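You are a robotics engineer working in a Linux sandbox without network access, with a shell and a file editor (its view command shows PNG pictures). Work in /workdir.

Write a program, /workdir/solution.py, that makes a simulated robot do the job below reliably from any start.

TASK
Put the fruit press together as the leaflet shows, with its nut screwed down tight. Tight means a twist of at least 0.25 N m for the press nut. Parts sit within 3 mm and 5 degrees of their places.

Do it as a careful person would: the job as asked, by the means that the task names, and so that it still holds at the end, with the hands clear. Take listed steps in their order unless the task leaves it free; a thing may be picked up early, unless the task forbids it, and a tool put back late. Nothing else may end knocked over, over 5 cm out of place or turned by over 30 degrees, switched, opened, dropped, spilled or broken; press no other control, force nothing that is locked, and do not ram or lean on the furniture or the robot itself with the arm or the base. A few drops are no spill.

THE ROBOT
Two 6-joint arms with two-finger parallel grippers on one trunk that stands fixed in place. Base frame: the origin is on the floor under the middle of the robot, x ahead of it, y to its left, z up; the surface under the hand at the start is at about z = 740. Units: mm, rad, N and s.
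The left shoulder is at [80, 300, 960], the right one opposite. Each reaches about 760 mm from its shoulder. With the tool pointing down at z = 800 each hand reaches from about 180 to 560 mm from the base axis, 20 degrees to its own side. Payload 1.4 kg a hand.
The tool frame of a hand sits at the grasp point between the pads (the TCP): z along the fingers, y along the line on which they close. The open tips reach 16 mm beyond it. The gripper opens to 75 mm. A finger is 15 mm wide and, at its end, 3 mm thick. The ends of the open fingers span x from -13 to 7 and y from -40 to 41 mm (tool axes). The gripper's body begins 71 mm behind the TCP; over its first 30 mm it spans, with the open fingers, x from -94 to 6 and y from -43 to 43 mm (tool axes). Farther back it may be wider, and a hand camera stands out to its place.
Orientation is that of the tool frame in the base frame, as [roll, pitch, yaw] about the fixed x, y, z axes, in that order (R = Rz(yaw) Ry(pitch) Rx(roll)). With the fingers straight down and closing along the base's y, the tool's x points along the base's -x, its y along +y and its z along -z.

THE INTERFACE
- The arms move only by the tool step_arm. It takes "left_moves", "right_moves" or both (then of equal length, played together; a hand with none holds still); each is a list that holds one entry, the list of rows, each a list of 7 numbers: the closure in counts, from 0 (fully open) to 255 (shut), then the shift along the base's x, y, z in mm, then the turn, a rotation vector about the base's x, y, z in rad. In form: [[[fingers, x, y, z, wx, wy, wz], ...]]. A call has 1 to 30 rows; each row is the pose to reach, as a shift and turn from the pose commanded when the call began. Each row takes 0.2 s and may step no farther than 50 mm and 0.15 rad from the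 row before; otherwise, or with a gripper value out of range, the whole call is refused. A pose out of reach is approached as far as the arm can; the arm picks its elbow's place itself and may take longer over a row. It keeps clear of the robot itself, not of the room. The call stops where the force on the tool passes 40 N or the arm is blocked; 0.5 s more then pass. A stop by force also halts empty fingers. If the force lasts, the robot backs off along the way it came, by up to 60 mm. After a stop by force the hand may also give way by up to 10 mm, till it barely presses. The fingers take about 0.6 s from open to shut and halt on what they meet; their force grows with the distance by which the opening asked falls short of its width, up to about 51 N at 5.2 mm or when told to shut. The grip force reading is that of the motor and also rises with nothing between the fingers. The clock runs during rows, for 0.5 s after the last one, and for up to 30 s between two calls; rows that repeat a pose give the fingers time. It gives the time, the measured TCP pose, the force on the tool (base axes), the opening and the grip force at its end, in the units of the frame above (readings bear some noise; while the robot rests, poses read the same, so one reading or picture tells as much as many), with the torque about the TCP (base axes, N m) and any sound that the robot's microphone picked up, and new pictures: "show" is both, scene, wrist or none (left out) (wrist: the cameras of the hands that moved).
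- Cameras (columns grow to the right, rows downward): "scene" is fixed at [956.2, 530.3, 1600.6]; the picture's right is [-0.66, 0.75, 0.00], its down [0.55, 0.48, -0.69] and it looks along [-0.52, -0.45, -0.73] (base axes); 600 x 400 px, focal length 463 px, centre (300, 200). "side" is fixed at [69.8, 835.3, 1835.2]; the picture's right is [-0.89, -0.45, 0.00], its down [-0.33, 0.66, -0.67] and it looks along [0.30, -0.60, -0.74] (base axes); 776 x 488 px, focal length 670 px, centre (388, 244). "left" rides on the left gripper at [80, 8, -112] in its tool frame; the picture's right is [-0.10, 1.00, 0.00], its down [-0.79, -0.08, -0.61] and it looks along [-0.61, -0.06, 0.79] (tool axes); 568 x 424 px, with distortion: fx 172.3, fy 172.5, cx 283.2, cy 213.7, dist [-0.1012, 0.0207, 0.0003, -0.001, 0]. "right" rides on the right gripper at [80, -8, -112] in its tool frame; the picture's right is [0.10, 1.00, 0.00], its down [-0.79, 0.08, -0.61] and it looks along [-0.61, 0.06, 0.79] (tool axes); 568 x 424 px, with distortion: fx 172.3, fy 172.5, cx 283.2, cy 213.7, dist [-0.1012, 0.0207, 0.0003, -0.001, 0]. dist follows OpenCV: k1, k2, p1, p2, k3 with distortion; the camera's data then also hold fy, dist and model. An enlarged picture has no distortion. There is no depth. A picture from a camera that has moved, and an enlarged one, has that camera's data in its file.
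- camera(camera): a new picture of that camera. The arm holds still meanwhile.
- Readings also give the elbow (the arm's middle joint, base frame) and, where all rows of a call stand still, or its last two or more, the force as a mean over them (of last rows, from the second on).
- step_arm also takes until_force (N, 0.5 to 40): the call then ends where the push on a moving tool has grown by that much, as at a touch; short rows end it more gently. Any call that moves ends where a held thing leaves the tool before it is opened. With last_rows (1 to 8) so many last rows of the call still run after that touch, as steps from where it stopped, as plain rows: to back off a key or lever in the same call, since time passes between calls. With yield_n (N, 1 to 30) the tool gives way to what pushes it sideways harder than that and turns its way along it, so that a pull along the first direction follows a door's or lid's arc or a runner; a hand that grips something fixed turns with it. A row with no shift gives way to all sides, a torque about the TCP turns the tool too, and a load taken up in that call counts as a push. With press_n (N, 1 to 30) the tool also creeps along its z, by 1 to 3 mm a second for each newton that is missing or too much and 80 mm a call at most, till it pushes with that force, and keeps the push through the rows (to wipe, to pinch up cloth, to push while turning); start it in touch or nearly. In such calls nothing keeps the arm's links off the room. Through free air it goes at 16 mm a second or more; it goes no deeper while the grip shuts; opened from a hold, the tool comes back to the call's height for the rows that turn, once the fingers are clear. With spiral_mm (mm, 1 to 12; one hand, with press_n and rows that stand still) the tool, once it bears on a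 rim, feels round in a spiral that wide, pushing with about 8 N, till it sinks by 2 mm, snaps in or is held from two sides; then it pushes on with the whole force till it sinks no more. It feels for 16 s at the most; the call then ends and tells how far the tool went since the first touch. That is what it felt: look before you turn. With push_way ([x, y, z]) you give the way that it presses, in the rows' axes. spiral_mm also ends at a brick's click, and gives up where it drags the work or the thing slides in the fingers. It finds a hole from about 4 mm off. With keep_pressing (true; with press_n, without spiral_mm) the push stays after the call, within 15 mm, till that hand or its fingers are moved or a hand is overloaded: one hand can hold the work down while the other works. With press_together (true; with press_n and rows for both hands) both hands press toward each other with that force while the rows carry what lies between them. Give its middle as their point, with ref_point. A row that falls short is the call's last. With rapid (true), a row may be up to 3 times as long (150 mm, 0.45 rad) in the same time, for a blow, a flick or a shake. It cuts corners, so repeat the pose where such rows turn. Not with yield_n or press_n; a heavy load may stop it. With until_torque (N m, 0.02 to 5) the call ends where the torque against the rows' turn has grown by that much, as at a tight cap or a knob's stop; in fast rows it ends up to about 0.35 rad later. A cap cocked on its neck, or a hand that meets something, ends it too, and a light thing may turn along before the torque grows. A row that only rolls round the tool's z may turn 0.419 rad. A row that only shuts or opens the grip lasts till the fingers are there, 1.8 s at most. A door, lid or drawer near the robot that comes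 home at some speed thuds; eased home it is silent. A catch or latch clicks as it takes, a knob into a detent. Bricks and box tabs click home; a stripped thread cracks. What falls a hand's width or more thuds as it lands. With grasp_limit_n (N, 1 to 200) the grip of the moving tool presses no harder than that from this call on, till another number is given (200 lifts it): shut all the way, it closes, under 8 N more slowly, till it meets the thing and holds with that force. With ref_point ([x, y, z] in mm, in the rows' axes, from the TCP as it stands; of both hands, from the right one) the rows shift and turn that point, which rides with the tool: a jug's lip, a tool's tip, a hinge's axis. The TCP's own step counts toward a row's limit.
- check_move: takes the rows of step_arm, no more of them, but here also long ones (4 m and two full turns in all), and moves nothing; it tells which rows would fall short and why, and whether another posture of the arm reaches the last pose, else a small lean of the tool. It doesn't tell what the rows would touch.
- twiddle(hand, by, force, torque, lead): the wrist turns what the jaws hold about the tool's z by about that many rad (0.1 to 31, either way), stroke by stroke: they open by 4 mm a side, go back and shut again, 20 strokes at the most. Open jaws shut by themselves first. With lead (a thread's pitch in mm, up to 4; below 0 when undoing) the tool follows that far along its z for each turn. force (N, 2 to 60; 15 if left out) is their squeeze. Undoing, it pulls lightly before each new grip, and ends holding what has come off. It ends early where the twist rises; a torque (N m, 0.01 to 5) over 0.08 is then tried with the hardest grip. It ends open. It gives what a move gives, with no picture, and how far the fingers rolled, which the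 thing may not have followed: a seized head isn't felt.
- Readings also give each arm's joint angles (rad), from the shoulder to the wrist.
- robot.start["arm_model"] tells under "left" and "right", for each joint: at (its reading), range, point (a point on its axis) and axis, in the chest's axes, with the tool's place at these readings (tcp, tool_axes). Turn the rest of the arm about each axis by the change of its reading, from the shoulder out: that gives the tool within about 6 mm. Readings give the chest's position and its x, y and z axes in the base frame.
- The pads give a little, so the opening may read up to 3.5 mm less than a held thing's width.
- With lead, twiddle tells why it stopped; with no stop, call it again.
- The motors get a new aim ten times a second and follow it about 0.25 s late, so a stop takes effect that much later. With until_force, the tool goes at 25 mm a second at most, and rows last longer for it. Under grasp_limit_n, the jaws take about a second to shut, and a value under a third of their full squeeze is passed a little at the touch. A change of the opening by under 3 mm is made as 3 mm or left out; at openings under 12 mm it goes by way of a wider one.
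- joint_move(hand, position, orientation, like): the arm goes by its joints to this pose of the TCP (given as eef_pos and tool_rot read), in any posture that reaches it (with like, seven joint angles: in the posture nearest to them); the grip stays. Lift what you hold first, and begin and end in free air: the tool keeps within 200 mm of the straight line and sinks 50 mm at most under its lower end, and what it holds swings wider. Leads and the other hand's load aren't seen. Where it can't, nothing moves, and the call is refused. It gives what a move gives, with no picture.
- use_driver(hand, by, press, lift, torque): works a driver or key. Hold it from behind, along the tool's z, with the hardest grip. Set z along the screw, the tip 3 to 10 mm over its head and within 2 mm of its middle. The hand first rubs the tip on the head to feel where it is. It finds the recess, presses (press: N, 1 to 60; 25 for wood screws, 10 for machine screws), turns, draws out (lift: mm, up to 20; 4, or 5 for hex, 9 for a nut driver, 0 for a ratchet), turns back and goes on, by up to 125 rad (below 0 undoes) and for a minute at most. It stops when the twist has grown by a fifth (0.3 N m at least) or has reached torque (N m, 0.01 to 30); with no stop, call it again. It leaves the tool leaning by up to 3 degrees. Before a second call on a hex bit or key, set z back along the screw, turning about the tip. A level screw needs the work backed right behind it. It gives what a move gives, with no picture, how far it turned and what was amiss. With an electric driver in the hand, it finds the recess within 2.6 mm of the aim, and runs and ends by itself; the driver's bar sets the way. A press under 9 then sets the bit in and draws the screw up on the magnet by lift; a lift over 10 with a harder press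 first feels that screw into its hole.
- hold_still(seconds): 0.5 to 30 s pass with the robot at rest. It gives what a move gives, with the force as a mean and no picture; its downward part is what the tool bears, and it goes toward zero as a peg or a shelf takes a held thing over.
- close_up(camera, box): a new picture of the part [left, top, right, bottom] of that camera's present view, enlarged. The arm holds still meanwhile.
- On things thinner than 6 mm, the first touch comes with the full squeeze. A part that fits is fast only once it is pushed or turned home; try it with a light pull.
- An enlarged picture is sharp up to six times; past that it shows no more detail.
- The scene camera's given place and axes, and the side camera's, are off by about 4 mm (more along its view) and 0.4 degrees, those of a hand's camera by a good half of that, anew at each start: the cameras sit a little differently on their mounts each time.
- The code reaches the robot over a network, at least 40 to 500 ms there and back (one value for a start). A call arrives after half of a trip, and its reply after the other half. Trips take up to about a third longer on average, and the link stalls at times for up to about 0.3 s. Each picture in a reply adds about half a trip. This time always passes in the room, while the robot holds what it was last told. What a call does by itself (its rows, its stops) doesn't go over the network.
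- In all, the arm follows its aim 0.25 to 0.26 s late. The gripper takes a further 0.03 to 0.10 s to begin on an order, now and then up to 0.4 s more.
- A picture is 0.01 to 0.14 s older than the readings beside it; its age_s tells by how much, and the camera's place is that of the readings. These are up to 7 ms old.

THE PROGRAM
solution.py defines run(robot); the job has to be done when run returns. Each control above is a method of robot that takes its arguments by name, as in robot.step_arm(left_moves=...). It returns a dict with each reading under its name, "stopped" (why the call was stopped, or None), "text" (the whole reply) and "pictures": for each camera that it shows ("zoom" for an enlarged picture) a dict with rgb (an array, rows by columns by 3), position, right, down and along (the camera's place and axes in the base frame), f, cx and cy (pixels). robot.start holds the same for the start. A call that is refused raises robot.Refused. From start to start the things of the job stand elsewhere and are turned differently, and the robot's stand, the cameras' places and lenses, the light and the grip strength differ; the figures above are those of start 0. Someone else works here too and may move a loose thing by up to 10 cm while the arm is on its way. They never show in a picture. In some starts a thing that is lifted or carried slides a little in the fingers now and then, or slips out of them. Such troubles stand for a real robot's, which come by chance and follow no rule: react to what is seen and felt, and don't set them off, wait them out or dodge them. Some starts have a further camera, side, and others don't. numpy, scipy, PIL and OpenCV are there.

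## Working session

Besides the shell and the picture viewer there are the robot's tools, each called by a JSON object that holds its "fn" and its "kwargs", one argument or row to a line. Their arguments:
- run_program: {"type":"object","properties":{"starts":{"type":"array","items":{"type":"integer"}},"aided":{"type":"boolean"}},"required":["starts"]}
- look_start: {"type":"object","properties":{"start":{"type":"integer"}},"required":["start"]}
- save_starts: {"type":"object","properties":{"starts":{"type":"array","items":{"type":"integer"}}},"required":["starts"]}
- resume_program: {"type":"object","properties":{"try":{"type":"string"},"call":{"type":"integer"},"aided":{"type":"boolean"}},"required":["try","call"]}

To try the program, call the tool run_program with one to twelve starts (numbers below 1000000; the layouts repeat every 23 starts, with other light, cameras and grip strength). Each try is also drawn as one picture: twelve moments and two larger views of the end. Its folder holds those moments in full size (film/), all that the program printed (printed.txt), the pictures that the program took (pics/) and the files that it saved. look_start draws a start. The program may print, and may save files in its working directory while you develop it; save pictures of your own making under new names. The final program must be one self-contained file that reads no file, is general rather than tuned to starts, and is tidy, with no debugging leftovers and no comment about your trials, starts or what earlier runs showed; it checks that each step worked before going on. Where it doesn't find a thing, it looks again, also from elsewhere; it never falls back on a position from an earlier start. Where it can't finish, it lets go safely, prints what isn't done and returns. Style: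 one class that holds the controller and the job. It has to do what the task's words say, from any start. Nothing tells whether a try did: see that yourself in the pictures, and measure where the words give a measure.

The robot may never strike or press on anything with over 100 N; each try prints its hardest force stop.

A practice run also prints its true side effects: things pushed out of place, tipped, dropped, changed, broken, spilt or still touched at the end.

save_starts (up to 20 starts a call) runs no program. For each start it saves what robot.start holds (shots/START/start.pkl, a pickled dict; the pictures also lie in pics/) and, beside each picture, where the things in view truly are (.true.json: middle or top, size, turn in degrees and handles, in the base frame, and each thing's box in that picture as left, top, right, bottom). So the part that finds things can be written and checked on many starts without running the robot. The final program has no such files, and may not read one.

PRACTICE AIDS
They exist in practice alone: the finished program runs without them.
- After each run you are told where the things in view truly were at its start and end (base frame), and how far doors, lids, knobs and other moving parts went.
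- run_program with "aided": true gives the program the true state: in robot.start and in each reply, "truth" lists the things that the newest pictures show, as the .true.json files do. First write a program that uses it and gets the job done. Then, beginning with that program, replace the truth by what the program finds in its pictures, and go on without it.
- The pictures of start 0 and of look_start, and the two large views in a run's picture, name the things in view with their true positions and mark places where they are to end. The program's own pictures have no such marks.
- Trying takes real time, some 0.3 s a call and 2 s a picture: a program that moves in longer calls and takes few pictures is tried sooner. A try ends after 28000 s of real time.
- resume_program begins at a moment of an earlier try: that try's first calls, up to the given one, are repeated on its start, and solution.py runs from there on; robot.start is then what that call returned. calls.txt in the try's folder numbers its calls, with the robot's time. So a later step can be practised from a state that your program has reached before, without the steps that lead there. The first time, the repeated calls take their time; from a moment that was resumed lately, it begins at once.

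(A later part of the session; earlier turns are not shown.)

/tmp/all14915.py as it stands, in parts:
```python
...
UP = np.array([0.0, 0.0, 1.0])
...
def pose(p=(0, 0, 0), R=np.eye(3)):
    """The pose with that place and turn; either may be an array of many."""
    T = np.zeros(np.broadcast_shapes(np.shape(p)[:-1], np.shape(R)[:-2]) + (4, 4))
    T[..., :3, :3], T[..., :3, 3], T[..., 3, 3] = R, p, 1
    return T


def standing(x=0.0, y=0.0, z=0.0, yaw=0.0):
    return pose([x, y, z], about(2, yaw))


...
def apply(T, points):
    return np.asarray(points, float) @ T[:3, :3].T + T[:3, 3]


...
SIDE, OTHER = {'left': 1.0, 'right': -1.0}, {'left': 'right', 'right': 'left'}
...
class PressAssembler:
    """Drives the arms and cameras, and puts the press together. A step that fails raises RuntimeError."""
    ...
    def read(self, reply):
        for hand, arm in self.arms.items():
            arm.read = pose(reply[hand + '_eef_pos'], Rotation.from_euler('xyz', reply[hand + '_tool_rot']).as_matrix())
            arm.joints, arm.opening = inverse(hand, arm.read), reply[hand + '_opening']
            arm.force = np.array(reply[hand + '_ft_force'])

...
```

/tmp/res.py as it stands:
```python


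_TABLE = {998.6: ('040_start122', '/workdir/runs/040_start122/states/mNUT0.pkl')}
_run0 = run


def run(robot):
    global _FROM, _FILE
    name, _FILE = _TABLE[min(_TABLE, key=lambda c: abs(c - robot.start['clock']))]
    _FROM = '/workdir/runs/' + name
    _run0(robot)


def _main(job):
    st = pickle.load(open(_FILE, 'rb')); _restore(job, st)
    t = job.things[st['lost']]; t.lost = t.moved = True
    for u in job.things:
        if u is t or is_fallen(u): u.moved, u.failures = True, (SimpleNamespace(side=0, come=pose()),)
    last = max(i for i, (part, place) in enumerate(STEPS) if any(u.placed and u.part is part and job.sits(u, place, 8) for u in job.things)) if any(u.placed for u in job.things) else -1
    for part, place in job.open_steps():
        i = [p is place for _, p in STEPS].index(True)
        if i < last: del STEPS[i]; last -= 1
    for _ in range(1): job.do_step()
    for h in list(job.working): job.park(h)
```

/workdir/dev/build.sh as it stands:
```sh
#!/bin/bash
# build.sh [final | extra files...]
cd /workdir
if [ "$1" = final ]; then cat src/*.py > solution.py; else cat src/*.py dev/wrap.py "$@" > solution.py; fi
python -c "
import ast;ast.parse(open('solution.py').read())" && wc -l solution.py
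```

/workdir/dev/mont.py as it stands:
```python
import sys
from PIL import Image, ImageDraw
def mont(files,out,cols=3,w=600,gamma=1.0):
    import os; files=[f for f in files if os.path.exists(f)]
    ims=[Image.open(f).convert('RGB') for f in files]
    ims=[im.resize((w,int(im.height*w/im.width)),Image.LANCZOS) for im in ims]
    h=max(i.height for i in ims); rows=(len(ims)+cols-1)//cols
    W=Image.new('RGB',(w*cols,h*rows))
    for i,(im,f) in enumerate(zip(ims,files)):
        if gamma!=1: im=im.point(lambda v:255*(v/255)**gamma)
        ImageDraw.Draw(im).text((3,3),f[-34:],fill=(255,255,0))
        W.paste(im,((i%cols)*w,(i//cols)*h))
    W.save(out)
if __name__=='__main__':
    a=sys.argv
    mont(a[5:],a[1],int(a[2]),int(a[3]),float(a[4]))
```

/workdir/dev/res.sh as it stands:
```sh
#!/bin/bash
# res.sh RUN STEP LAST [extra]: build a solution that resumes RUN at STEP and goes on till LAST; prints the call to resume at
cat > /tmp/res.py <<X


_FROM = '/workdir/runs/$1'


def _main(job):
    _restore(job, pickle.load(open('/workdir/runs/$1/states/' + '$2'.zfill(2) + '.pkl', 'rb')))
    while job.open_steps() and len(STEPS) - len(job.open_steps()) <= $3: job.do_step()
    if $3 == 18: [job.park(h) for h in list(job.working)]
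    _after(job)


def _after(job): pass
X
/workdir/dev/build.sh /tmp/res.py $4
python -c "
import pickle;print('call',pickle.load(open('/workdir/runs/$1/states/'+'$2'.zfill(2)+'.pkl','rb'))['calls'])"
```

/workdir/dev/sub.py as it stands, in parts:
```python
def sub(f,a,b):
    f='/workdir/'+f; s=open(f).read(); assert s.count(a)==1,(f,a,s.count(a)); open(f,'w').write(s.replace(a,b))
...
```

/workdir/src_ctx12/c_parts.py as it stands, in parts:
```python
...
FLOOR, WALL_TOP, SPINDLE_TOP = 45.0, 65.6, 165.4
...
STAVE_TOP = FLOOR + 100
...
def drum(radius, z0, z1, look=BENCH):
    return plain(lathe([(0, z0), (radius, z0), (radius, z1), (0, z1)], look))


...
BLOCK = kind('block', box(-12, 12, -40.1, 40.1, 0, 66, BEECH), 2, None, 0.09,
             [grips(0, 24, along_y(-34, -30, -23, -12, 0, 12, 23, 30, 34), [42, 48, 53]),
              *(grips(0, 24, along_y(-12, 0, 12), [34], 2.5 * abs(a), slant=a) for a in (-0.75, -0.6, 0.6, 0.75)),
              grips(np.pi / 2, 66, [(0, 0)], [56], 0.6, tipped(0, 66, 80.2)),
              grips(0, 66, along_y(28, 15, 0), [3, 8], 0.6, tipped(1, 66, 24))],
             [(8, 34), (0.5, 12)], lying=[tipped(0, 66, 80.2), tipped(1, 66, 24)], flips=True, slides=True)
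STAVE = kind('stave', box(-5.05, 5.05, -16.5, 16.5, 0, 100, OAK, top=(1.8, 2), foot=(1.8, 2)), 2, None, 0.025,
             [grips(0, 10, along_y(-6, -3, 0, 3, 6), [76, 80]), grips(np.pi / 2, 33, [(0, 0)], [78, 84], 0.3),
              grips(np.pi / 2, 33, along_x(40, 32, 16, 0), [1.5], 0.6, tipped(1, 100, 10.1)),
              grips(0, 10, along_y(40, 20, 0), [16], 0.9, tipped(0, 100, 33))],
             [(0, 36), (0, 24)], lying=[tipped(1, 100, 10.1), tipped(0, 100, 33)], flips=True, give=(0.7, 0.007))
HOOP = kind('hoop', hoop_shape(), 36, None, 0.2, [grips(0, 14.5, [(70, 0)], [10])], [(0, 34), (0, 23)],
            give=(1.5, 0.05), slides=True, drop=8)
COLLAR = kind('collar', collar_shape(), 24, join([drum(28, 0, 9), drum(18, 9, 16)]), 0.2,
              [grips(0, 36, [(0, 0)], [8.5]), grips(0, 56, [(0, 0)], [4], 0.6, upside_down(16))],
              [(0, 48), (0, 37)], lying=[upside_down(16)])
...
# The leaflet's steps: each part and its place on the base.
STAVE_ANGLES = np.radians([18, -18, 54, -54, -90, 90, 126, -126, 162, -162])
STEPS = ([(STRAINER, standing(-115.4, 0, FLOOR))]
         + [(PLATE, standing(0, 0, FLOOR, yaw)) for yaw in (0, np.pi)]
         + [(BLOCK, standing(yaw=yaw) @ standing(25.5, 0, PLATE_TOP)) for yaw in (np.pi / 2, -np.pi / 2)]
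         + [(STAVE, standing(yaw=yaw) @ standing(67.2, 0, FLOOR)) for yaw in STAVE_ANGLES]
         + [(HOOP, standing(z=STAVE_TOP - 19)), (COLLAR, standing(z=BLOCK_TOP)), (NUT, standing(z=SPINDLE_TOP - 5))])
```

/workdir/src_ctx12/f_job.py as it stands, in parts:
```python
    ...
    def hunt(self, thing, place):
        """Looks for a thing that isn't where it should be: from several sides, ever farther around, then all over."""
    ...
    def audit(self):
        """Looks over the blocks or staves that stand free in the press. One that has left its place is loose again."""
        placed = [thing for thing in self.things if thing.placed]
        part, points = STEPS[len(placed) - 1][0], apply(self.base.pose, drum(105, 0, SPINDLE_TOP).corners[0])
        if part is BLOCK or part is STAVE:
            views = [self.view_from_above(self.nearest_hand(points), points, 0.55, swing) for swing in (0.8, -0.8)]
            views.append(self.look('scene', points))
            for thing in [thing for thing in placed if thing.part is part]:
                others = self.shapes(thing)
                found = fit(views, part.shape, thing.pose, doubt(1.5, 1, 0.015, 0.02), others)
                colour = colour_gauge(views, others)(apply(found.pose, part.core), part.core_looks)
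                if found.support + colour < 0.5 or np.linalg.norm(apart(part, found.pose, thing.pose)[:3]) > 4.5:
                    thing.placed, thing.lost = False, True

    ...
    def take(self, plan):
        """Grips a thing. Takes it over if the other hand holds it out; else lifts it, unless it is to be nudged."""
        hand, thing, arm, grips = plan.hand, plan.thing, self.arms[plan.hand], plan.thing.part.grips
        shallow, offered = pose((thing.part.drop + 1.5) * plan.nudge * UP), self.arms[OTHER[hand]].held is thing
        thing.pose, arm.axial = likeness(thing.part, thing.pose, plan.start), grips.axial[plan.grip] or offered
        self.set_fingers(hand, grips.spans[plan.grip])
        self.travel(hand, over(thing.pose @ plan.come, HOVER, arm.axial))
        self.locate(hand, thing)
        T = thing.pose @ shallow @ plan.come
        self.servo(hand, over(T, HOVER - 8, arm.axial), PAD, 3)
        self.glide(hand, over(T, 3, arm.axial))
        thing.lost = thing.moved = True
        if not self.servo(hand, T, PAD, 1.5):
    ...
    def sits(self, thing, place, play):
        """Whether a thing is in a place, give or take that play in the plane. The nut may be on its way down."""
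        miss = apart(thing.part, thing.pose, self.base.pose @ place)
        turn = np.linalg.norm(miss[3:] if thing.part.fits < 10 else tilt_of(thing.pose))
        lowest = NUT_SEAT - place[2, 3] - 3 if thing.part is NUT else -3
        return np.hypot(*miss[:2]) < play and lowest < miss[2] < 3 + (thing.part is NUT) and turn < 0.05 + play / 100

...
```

```bash
cd /workdir && cp -r src src_ctx13 && python - <<'E'
exec(open('dev/sub.py').read())
sub('src/f_job.py', """        shallow, offered = pose((thing.part.drop + 1.5) * plan.nudge * UP), self.arms[OTHER[hand]].held is thing
""", """        shallow, offered = pose((1.5 + thing.part.drop / 2) * plan.nudge * UP), self.arms[OTHER[hand]].held is thing
""")
sub('src/f_job.py', """        placed = [thing for thing in self.things if thing.placed]
        part, points = STEPS[len(placed) - 1][0], apply(self.base.pose, drum(105, 0, SPINDLE_TOP).corners[0])
        if part is BLOCK or part is STAVE:
""", """        placed = [thing for thing in self.things if thing.placed]
        part, points = STEPS[len(placed) - 1][0], apply(self.base.pose, drum(105, 0, SPINDLE_TOP).corners[0])
        hoop = next(thing for thing in self.things if thing.part is HOOP)
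        if hoop.lost:
            self.hunt(hoop, HOOP_PLACE)
        if (part is BLOCK or part is STAVE) and not self.sits(hoop, HOOP_PLACE, 8):
""")
sub('src/c_parts.py', """STAVE_ANGLES = np.radians([18, -18, 54, -54, -90, 90, 126, -126, 162, -162])
""", """STAVE_ANGLES = np.radians([18, -18, 54, -54, -90, 90, 126, -126, 162, -162])
HOOP_PLACE = standing(z=STAVE_TOP - 19)
""")
sub('src/c_parts.py', "[(HOOP, standing(z=STAVE_TOP - 19)), (COLLAR", "[(HOOP, HOOP_PLACE), (COLLAR")
E
cat dev/multi.py | head -40; grep -c . runs/042_start156/calls.txt; grep -n "NUDGE" runs/*/log.txt | grep "take {hoop" | cut -c1-60 | tail -30
```

```text
# python dev/multi.py LAST RUN:NAME:k ... [+extra.py]: a solution that resumes each run at the k-th make_out of that part, and goes on for one step
exec(open('/workdir/dev/au.py').read().split("\nif __name__")[0])
import re
table={}; extra=[a[1:] for a in sys.argv if a[0]=='+']
for a in sys.argv[2:]:
    if a[0]=='+': continue
    run,name,k=a.split(':')
    rs=[r for r in records(run) if r[0]=='make_out' and r[5]['things'][r[1]][0]==name]
    r=rs[int(k)]; st=dict(r[5],lost=r[1]); f='/workdir/runs/%s/states/m%s%s.pkl'%(run,name,k); pickle.dump(st,open(f,'wb'))
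    line=[l for l in open('/workdir/runs/%s/calls.txt'%run) if re.match(r'\s*%d\b'%st['calls'],l)][0]
    print(run,'call',st['calls'],line.strip()[:70])
    table[float(re.findall(r'\d+\.\d+',line)[0])]=(run,f)
open('/tmp/res.py','w').write('''

_TABLE = %r
_run0 = run


def run(robot):
    global _FROM, _FILE
    name, _FILE = _TABLE[min(_TABLE, key=lambda c: abs(c - robot.start['clock']))]
    _FROM = '/workdir/runs/' + name
    _run0(robot)


def _main(job):
    st = pickle.load(open(_FILE, 'rb')); _restore(job, st)
    t = job.things[st['lost']]; t.lost = t.moved = True
    for u in job.things:
        if u is t or is_fallen(u): u.moved, u.failures = True, (SimpleNamespace(side=0, come=pose()),)
    last = max(i for i, (part, place) in enumerate(STEPS) if any(u.placed and u.part is part and job.sits(u, place, 8) for u in job.things)) if any(u.placed for u in job.things) else -1
    for part, place in job.open_steps():
        i = [p is place for _, p in STEPS].index(True)
        if i < last: del STEPS[i]; last -= 1
    for _ in range(%d): job.do_step()
    for h in list(job.working): job.park(h)
'''%(table,int(sys.argv[1])))
os.system('/workdir/dev/build.sh /tmp/res.py '+' '.join(extra))
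1042
runs/021_start0/log.txt:791: 818.1   938   take {hoop left m
runs/023_start2/log.txt:795: 804.9  1149   take {hoop left m
runs/042_start156/log.txt:755: 713.9  1144   take {hoop left
runs/042_start156/log.txt:1447:1740.2  2492   take {hoop rig
runs/042_start157/log.txt:653: 599.7  1032   take {hoop righ
```

```bash
cd /workdir && cat > /tmp/x_nudge.py <<'E'


_sits0, _mf0 = PressAssembler.sits, PressAssembler.move_fingers
_C = SimpleNamespace(nudges=0, forced=False)


def _sits1(self, thing, place, play):
    if thing.part is HOOP and play < 5 and _C.nudges < 3: return False
    return _sits0(self, thing, place, play)


_take0 = PressAssembler.take


def _take1(self, plan):
    _C.nudges += plan.nudge
    _take0(self, plan)
    if plan.nudge and not _C.forced:
        _C.forced = True; self.arms[plan.hand].held = None; plan.thing.lost = True
        raise RuntimeError('forced')


PressAssembler.sits, PressAssembler.take = _sits1, _take1
E
dev/res.sh 042_start156 15 18 /tmp/x_nudge.py
```

```text
2300 solution.py
call 830
```

```bash
cd /workdir && dev/res.sh 042_start157 15 18 /tmp/x_nudge.py; grep -n "=== STEP 1[5-8]" runs/042_start157/log.txt
```

```text
2300 solution.py
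call 349
601: 552.4   974  === STEP 15 after call 349
672: 621.3  1063  === STEP 16 after call 394
709: 649.5  1097  === STEP 17 after call 417
```

{"fn": "resume_program", "kwargs": {
  "try": "042_start157",
  "call": 349,
  "aided": true
}}

```text
start 157: the program ran to its end; ended at 943 s after 259 calls; force stops 0; side effects: none; picture: runs/043_start157/film.png
truly, at the start (base frame, mm): oak stave middle [524.0, 326.0, 798.0], turned -90.0 degrees; oak stave middle [524.0, 284.0, 798.0], turned -90.0 degrees; oak stave middle [524.0, 242.0, 798.0], turned -90.0 degrees; oak stave middle [524.0, 200.0, 798.0], turned -90.0 degrees; oak stave middle [524.0, 158.0, 798.0], turned -90.0 degrees; oak stave middle [513.0, -250.0, 798.0], turned -95.0 degrees; oak stave middle [510.0, -292.0, 798.0], turned -95.0 degrees; oak stave middle [506.0, -334.0, 798.0], turned -95.0 degrees; oak stave middle [503.0, -376.0, 798.0], turned -95.0 degrees; oak stave middle [500.0, -418.0, 798.0], turned -95.0 degrees; steel hoop middle [713.0, 275.0, 751.0], turned -84.0 degrees; half plate middle [412.0, -253.0, 761.0], turned -75.0 degrees; press block middle [604.0, -265.0, 773.0], turned -94.0 degrees; half plate middle [415.0, -435.0, 761.0], turned -91.0 degrees; press block middle [625.0, -340.0, 773.0], turned -108.0 degrees; thrust collar middle [382.0, 26.0, 748.0], turned -100.0 degrees
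truly, at the end (base frame, mm): oak stave middle [559.0, 4.0, 835.0], turned -126.0 degrees; oak stave middle [457.0, -71.0, 835.0], turned -162.0 degrees; oak stave middle [481.0, -103.0, 835.0], turned -126.0 degrees; oak stave middle [520.0, 17.0, 835.0], turned -90.0 degrees; oak stave middle [456.0, -29.0, 835.0], turned 162.0 degrees; oak stave middle [481.0, 5.0, 835.0], turned -54.0 degrees; oak stave middle [520.0, -116.0, 835.0], turned -90.0 degrees; oak stave middle [559.0, -103.0, 835.0], turned -54.0 degrees; oak stave middle [584.0, -70.0, 835.0], turned -18.0 degrees; oak stave middle [584.0, -30.0, 835.0], turned 18.0 degrees; steel hoop middle [521.0, -47.0, 877.0], turned 13.0 degrees; half plate middle [491.0, -49.0, 806.0], turned 90.0 degrees; press block middle [519.0, -76.0, 840.0], turned -90.0 degrees; half plate middle [550.0, -50.0, 806.0], turned -90.0 degrees; press block middle [519.0, -24.0, 840.0], turned -89.0 degrees; thrust collar middle [520.0, -49.0, 881.0], turned -55.0 degrees
forced; trying again
the hoop slipped out of the fingers; trying again
the nut stands a twist of 0.84 N m
```

```bash
cd /workdir && grep -v "fit BASE" runs/043_start157/log.txt | cut -c1-200 | sed -n 1,110p
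```

```text
   0.0     0  === STEP 15 after call 349
   0.0     0  do_step
   0.0     0   choose (hoop[719.9 272.0 740.0 y10.3 t0.0]) ([0.0 0.0 126.0 y0.0 t0.0])
   0.0     0    -> {hoop left merit 3.78 w14/28 lean 50 pad [70.  0. 21.] [719.9 272.0 740.0 y-149.7 t0.0] -> [0.0 0.0 126.0 y-110.0 t0.0]}
   0.0     0   take {hoop left merit 3.78 w14/28 lean 50 pad [70.  0. 21.] [719.9 272.0 740.0 y-149.7 t0.0] -> [0.0 0.0 126.0 y-110.0 t0.0]}
   0.0     0    travel left [655.4 243.8 805.3 y120.3 t130.0]
 557.0     3     . call 350 l 15 miss [-0.59 -2.76 -0.54] F [3.5 0.3 0. ] open 28.1
 557.0     4    fit HOOP (v1) sup 0.52 n 175 [-1.5 2.7 -2.0 | -0.7 -0.3 0.0] [718.4 274.7 738.0 y-149.6 t0.8] TRUE-EST [-5.38  0.13  1.47] yaw -84.0 tilt 0
 558.4     5    . call 352 l 2 miss [ 0.97 -1.3   2.91] F [-1.1  0.   0.8] open 28.1
 559.8     6    . call 353 l 4 miss [-0.24 -0.88  1.43] F [-1.  -0.6  0.5] open 28.1
 560.6     7    . call 354 l 1 miss [-0.46 -1.   -0.49] F [-7.1 -2.2  0.3] open 28.1
 563.1    12    . call 356 l 4 miss [ 1.55  0.12 -0.03] F [ 2.3  0.6 -3.8] open 13.6
 563.1    12   put {hoop left merit 3.78 w14/28 lean 50 pad [70.  0. 21.] [719.9 272.0 740.0 y-149.7 t0.0] -> [0.0 0.0 126.0 y-110.0 t0.0]}
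 563.1    12    travel left [494.0 -114.6 925.0 y159.8 t129.9]
 568.2    17     . call 357 l 21 miss [ 0.39 -1.66  0.79] F [-1.   1.4 -0.7] open 13.8
 568.2    17    examine_hold left True
 568.2    20     fit HOOP (v2 v3) sup 0.43 n 185 [-4.7 2.9 1.9 | 2.4 1.8 -0.1] [522.0 -50.6 903.0 y-110.5 t2.8] TRUE-EST [-7.31  3.    0.5 ] yaw -38.0 tilt 3
 568.2    20     fit HOOP (v2 v3) sup 0.45 n 186 [-5.0 2.8 1.9 | 1.2 -0.3 -0.4] [521.6 -50.6 903.0 y-110.8 t1.1] TRUE-EST [-6.56  2.79  0.49] yaw -38.0 tilt 3
 568.2    21     fit HOOP (v2 v3) sup 0.46 n 186 [-5.1 2.9 2.0 | 1.4 -0.4 -0.7] [521.5 -50.5 903.1 y-111.1 t1.3] TRUE-EST [-6.42  2.73  0.36] yaw -38.0 tilt 3
 570.1    23    . call 360 l 1 miss [-1.62 -1.39 -5.47] F [ 2.8 -4.4 -2.7] open 13.8
 570.9    24    . call 361 l 1 miss [-0.4  -0.07 -3.47] F [-0.7  1.  -3.6] open 13.8
 570.9    24    lower left [525.9 -51.8 874.0 y-110.2 t0.0] 15.00
 572.3    26     . call 362 l 4 miss [ 1.22 -2.36  6.12] F [ 0.8 -0.5 -0.9] open 13.8
 572.3    26     -> True
 573.1    27    . call 363 l 1 miss [-0.55 -1.09  0.02] F [ 1.4 -2.3 -2.6] open 13.8
 573.9    29    . call 364 l 1 miss [1.37 1.4  0.1 ] F [ 0.8 -2.1 -2.5] open 13.8
 574.7    30    . call 365 l 1 miss [1.17 0.34 0.58] F [ 1.8 -0.9 -1.9] open 13.8
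 575.5    32    . call 366 l 1 miss [ 1.4  -0.37  0.94] F [ 2.5 -1.7 -1.6] open 13.8
 576.3    33    . call 367 l 1 miss [ 1.17 -0.36  0.51] F [ 1.  -0.4 -1.9] open 13.8
 577.2    35    . call 368 l 1 miss [1.38 0.22 0.72] F [ 3.9 -4.2 -2.1] open 13.8
 577.2    35    leave left
 578.1    36     . call 369 l 1 miss [ 0.6   0.95 -1.16] F [-2.1  1.9 -2.3] open 13.8
 580.5    40     . call 371 l 3 miss [-1.09 -0.25 -1.36] F [ 0.2 -0.4 -1. ] open 23.7
 580.5    42    fit HOOP (v4 v5) sup 0.45 n 234 [-2.4 1.8 1.1 | -0.0 -0.2 -0.1] [523.7 -50.1 867.1 y-110.3 t0.2] TRUE-EST [-4.6   2.06 -1.58] yaw -37.0 tilt 0
 580.5    42   hunt hoop[523.7 -50.1 867.1 y-110.3 t0.2] [0.0 0.0 126.0 y0.0 t0.0]
 580.5    42    travel right [492.2 -134.5 1012.9 y-105.8 t148.5]
 580.5    42     park left
 587.4    48      . call 374 l 27 miss [0.06 1.24 2.66] F [1.8 1.5 1.3] open 23.7
 593.1    53     . call 375 r 25 miss [ 0.31 -0.27 -1.95] F [-2.8 -0.8 -1. ] open 75.0
 593.1    54    travel right [440.3 -16.3 1012.9 y162.5 t148.5]
 597.5    58     . call 377 r 17 miss [-0.51  1.38 -1.56] F [0.6 0.5 0.8] open 75.0
 597.5    64    make_out hoop (v6 v7 v8) True [524.8 -50.3 866.8 y2.1 t0.2] truth [([519.0, -48.0, 877.0], -37.0, 0)]
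 597.5    64    fit HOOP (v6 v7 v8) sup 0.73 n 621 [0.1 -0.2 0.5 | 0.4 -0.8 -0.0] [524.9 -50.5 867.2 y2.1 t0.8] TRUE-EST [-5.74  2.64 -1.74] yaw -37.0 tilt 0
 597.5    64   choose (hoop[524.8 -50.3 866.8 y2.1 t0.2]) ([0.0 0.0 126.0 y0.0 t0.0])
 597.5    64    -> {hoop right merit 4.05 w14/28 lean 20 pad [70.  0. 19.] [524.8 -50.3 866.8 y-137.9 t0.2] -> [0.0 0.0 126.0 y-70.0 t0.0] NUDGE}
 597.5    64   take {hoop right merit 4.05 w14/28 lean 20 pad [70.  0. 19.] [524.8 -50.3 866.8 y-137.9 t0.2] -> [0.0 0.0 126.0 y-70.0 t0.0] NUDGE}
 597.5    64    travel right [469.7 -93.6 934.1 y132.1 t160.2]
 604.4    70     . call 380 r 7 miss [1.95 2.38 0.87] F [-0.7 -0.3 -0.3] open 28.1
 604.4    73    fit HOOP (v9 v10) sup 0.58 n 232 [-1.0 0.5 0.9 | 0.1 -0.4 -0.0] [523.8 -49.9 867.7 y-137.9 t0.3] TRUE-EST [-4.8   1.9  -2.16] yaw -37.0 tilt 0
 606.0    73    . call 383 r 1 miss [ 0.72 -0.15 -2.56] F [ 1.7  1.7 -0.2] open 28.1
 607.2    74    . call 384 r 3 miss [-0.35  0.31  0.35] F [3.1 1.6 0.8] open 28.1
 608.0    75    . call 385 r 1 miss [-0.93 -0.88 -3.24] F [3.1 1.9 0.8] open 28.1
 608.8    76    . call 386 r 1 miss [-2.13 -1.97 -2.9 ] F [-0.8 -0.4 -0.6] open 28.1
 609.6    77    . call 387 r 1 miss [-0.64 -0.4  -0.55] F [-0.9 -0.2 -1.9] open 28.1
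 610.8    78   free_hands
 613.4    80    . call 390 r 4 miss [-1.34 -1.15 -4.65] F [ 0.6  0.5 -0.6] open 23.2
 613.4    80   audit
 613.4    80    hunt hoop[523.8 -49.9 867.7 y-137.9 t0.3] [0.0 0.0 126.0 y0.0 t0.0]
 613.4    80     travel right [492.4 -134.3 1012.9 y-105.8 t148.5]
 619.7    85      . call 391 r 17 miss [ 1.84 -2.42 -0.48] F [-2.   0.2 -1.6] open 74.5
 619.7    86     travel right [440.4 -16.0 1012.9 y162.5 t148.5]
 624.1    90      . call 393 r 17 miss [ 0.79  0.01 -2.8 ] F [-1.7 -2.4 -1.6] open 74.5
 624.1    97     make_out hoop (v11 v12 v13) True [524.2 -51.0 866.8 y-1.1 t0.1] truth [([518.0, -49.0, 877.0], -37.0, 0)]
 624.1    97     fit HOOP (v11 v12 v13) sup 0.73 n 618 [0.0 -0.1 0.5 | 0.5 -0.8 0.0] [524.2 -51.1 867.3 y-1.1 t0.9] TRUE-EST [-6.1   2.19 -1.8 ] yaw -37.0 tilt 0
 624.1    97   choose (hoop[524.2 -51.0 866.8 y-1.1 t0.1]) ([0.0 0.0 126.0 y0.0 t0.0])
 624.1    97    -> {hoop right merit 3.98 w14/28 lean 35 pad [70.  0. 21.] [524.2 -51.0 866.8 y-141.1 t0.1] -> [0.0 0.0 126.0 y-110.0 t0.0] NUDGE}
 624.1    97   take {hoop right merit 3.98 w14/28 lean 35 pad [70.  0. 21.] [524.2 -51.0 866.8 y-141.1 t0.1] -> [0.0 0.0 126.0 y-110.0 t0.0] NUDGE}
 624.1    97    travel right [465.6 -89.7 933.7 y128.9 t145.1]
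 630.9   104     . call 396 r 7 miss [ 0.6  -0.35 -1.29] F [0.  0.1 0.3] open 27.6
 630.9   107    fit HOOP (v14 v15) sup 0.56 n 305 [0.6 -1.2 -0.7 | -0.6 -1.0 -0.1] [524.9 -52.2 866.1 y-141.2 t1.0] TRUE-EST [-6.67  3.11 -0.62] yaw -37.0 tilt 0
 630.9   107    fit HOOP (v14 v15) sup 0.57 n 305 [0.7 -1.5 -0.8 | -0.6 -1.2 -3.8] [524.9 -52.5 866.1 y-144.9 t1.2] TRUE-EST [-6.71  3.36 -0.57] yaw -37.0 tilt 0
 633.2   108    . call 399 r 4 miss [-0.22  1.18  1.97] F [2.  2.2 1.1] open 27.6
 634.0   109    . call 400 r 1 miss [-1.43 -0.45 -0.82] F [0.1 1.1 1. ] open 27.6
 634.8   110    . call 401 r 1 miss [-0.64 -2.09 -0.85] F [-0.6 -2.  -0.9] open 27.6
 635.6   111    . call 402 r 1 miss [-0.23  0.54 -0.14] F [ 0.2 -1.  -0.1] open 27.6
 636.8   113   put {hoop right merit 3.98 w14/28 lean 35 pad [70.  0. 21.] [524.2 -51.0 866.8 y-141.1 t0.1] -> [0.0 0.0 126.0 y-110.0 t0.0] NUDGE}
 639.7   120    ROBOT step_arm stopped in row 11 (right hand): the held thing left the tool; the commanded pose is now the measured one ['stopped in row 11 (right hand): the held thing left the tool; 
 639.7   120    . call 404 r 11 miss [ 8.85  3.52 20.03] F [0.2 0.5 0. ] open 0.0
 639.7   120    TROUBLE the hoop slipped out of the fingers
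 639.7   120   free_hands
 643.0   123    . call 407 r 3 miss [-1.42 -1.1   0.91] F [-2.1 -1.2 -1. ] open 9.9
 643.0   123   audit
 643.0   123    hunt hoop[536.1 -47.8 740.0 y-110.6 t3.2] [0.0 0.0 126.0 y0.0 t0.0]
 643.0   123     travel right [503.8 -131.6 1011.7 y-106.3 t148.5]
 646.9   127      . call 408 r 16 miss [ 0.82 -1.13 -2.65] F [-3.3 -0.5 -1.5] open 74.8
 646.9   128     travel right [453.4 -14.1 1011.7 y162.0 t148.5]
 651.3   133      . call 410 r 17 miss [-1.58  0.61 -2.67] F [-1.1 -1.3 -1.4] open 74.8
 651.3   138     make_out hoop (v16 v17 v18) True [528.7 -54.3 867.0 y-7.2 t0.3] truth [([523.0, -52.0, 877.0], -11.0, 0)]
 651.3   139     fit HOOP (v16 v17 v18) sup 0.74 n 624 [-0.1 -0.1 0.3 | 0.4 -0.4 0.0] [528.5 -54.4 867.3 y-7.2 t0.8] TRUE-EST [-5.39  2.5  -1.78] yaw -11.0 tilt 0
 651.3   139   choose (hoop[528.7 -54.3 867.0 y-7.2 t0.3]) ([0.0 0.0 126.0 y0.0 t0.0])
 651.3   139    -> {hoop right merit 3.96 w14/28 lean 15 pad [70.  0. 19.] [528.7 -54.3 867.0 y152.8 t0.3] -> [0.0 0.0 126.0 y180.0 t0.0] NUDGE}
 651.3   139   take {hoop right merit 3.96 w14/28 lean 15 pad [70.  0. 19.] [528.7 -54.3 867.0 y152.8 t0.3] -> [0.0 0.0 126.0 y180.0 t0.0] NUDGE}
 651.3   139    travel right [464.2 -26.1 933.8 y-117.1 t164.8]
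 660.2   145     . call 413 r 12 miss [ 0.93 -0.34 -0.21] F [0.3 1.7 0.3] open 27.6
 660.2   147    fit HOOP (v19 v20) sup 0.56 n 343 [0.3 0.4 -0.5 | 0.1 -0.1 4.2] [528.9 -53.9 866.5 y157.0 t0.4] TRUE-EST [-5.84  1.97 -0.96] yaw -11.0 tilt 0
 660.2   148    fit HOOP (v19 v20) sup 0.51 n 342 [1.2 0.6 -1.8 | 0.1 -0.7 -4.3] [529.9 -53.7 865.1 y148.5 t1.0] TRUE-EST [-6.67  1.75  0.37] yaw -11.0 tilt 0
 662.1   149    . call 416 r 2 miss [-0.33 -1.29 -1.38] F [2.5 2.1 1.1] open 27.6
 663.4   150    . call 417 r 3 miss [0.62 0.57 1.32] F [5.2 3.7 0.8] open 27.6
 664.1   151    . call 418 r 1 miss [0.67 0.32 0.4 ] F [1.1 0.4 2.1] open 27.6
 665.4   153   put {hoop right merit 3.96 w14/28 lean 15 pad [70.  0. 19.] [528.7 -54.3 867.0 y152.8 t0.3] -> [0.0 0.0 126.0 y180.0 t0.0] NUDGE}
 667.5   157    . call 420 r 8 miss [-0.24  2.36  3.1 ] F [-1.3  0.2 -2.3] open 13.1
 668.4   158    . call 421 r 1 miss [ 1.15 -0.47  2.54] F [-0.5 -1.1 -1.2] open 13.1
 669.2   159    . call 422 r 1 miss [-0.17 -0.21  1.16] F [-4.9 -2.4 -2. ] open 13.1
 669.2   159    leave right
 670.0   161     . call 423 r 1 miss [-0.62 -0.06  0.51] F [-2.2 -1.1 -1.7] open 13.1
 672.6   164     . call 425 r 4 miss [-0.43 -2.35 -3.39] F [-2.7 -2.2 -1.4] open 23.2
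 672.6   166    fit HOOP (v21 v22) sup 0.65 n 326 [0.1 -4.2 2.1 | 0.4 0.1 0.0] [526.2 -56.0 868.1 y179.8 t0.4] TRUE-EST [-6.21  4.13 -2.61] yaw 10.0 tilt 0
 672.6   166   choose (hoop[526.2 -56.0 868.1 y179.8 t0.4]) ([0.0 0.0 126.0 y0.0 t0.0])
 672.6   166    -> {hoop right merit 3.94 w14/28 lean 30 pad [70.  0. 20.] [526.2 -56.0 868.1 y179.8 t0.4] -> [0.0 0.0 126.0 y180.0 t0.0] NUDGE}
 672.6   166   take {hoop right merit 3.94 w14/28 lean 30 pad [70.  0. 20.] [526.2 -56.0 868.1 y179.8 t0.4] -> [0.0 0.0 126.0 y180.0 t0.0] NUDGE}
```

```bash
cd /workdir && grep -v "fit BASE" runs/043_start157/log.txt | cut -c1-200 | sed -n 110,135p | grep -v " \. call"; ls runs/043_start157/fits | grep HOOP; python dev/mont.py pics/m038.png 2 800 1.0 runs/043_start157/fits/021_HOOP.jpg runs/043_start157/fits/022_HOOP.jpg runs/043_start157/fits/016_HOOP.jpg runs/043_start157/fits/001_HOOP.jpg
```

```text
 672.6   166   take {hoop right merit 3.94 w14/28 lean 30 pad [70.  0. 20.] [526.2 -56.0 868.1 y179.8 t0.4] -> [0.0 0.0 126.0 y180.0 t0.0] NUDGE}
 672.6   166    travel right [456.3 -62.3 935.3 y-90.2 t149.6]
 675.6   171    fit HOOP (v23 v24) sup 0.66 n 278 [-0.3 -0.5 0.0 | -0.4 0.2 0.0] [525.9 -56.5 868.2 y179.8 t0.3] TRUE-EST [-5.98  4.55 -2.65] yaw 10.0 tilt 0
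 679.8   175   put {hoop right merit 3.94 w14/28 lean 30 pad [70.  0. 20.] [526.2 -56.0 868.1 y179.8 t0.4] -> [0.0 0.0 126.0 y180.0 t0.0] NUDGE}
 684.6   185    leave right
 687.6   193    fit HOOP (v25 v26) sup 0.68 n 280 [0.2 0.5 2.1 | -0.1 0.3 0.0] [526.3 -51.4 868.1 y179.8 t0.3] TRUE-EST [-5.31  4.34 -2.58] yaw 13.0 tilt 0
 687.6   193  === STEP 16 after call 444
 687.6   193  do_step
 687.6   193   choose (collar[388.5 25.0 740.0 y-0.0 t0.0]) ([0.0 0.0 133.0 y0.0 t0.0])
 687.6   193    -> {collar right merit 4.10 w36/50 lean 25 pad [ 0.  0. 18.] [388.5 25.0 740.0 y45.0 t0.0] -> [0.0 0.0 133.0 y90.0 t0.0]}
 687.6   193   take {collar right merit 4.10 w36/50 lean 25 pad [ 0.  0. 18.] [388.5 25.0 740.0 y45.0 t0.0] -> [0.0 0.0 133.0 y90.0 t0.0]}
 687.6   193    travel right [384.5 29.0 805.7 y135.0 t155.0]
 694.2   199    fit COLLAR (v27) sup 0.75 n 129 [-0.7 1.7 1.3 | 0.2 0.2 -0.0] [387.8 26.7 741.3 y44.9 t0.3] TRUE-EST [-5.83 -0.69 -1.33] yaw -100.0 tilt 0
001_HOOP.jpg
002_HOOP.jpg
003_HOOP.jpg
004_HOOP.jpg
005_HOOP.jpg
006_HOOP.jpg
007_HOOP.jpg
008_HOOP.jpg
009_HOOP.jpg
010_HOOP.jpg
011_HOOP.jpg
012_HOOP.jpg
013_HOOP.jpg
014_HOOP.jpg
015_HOOP.jpg
016_HOOP.jpg
017_HOOP.jpg
018_HOOP.jpg
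019_HOOP.jpg
020_HOOP.jpg
021_HOOP.jpg
022_HOOP.jpg
023_HOOP.jpg
024_HOOP.jpg
025_HOOP.jpg
026_HOOP.jpg
```

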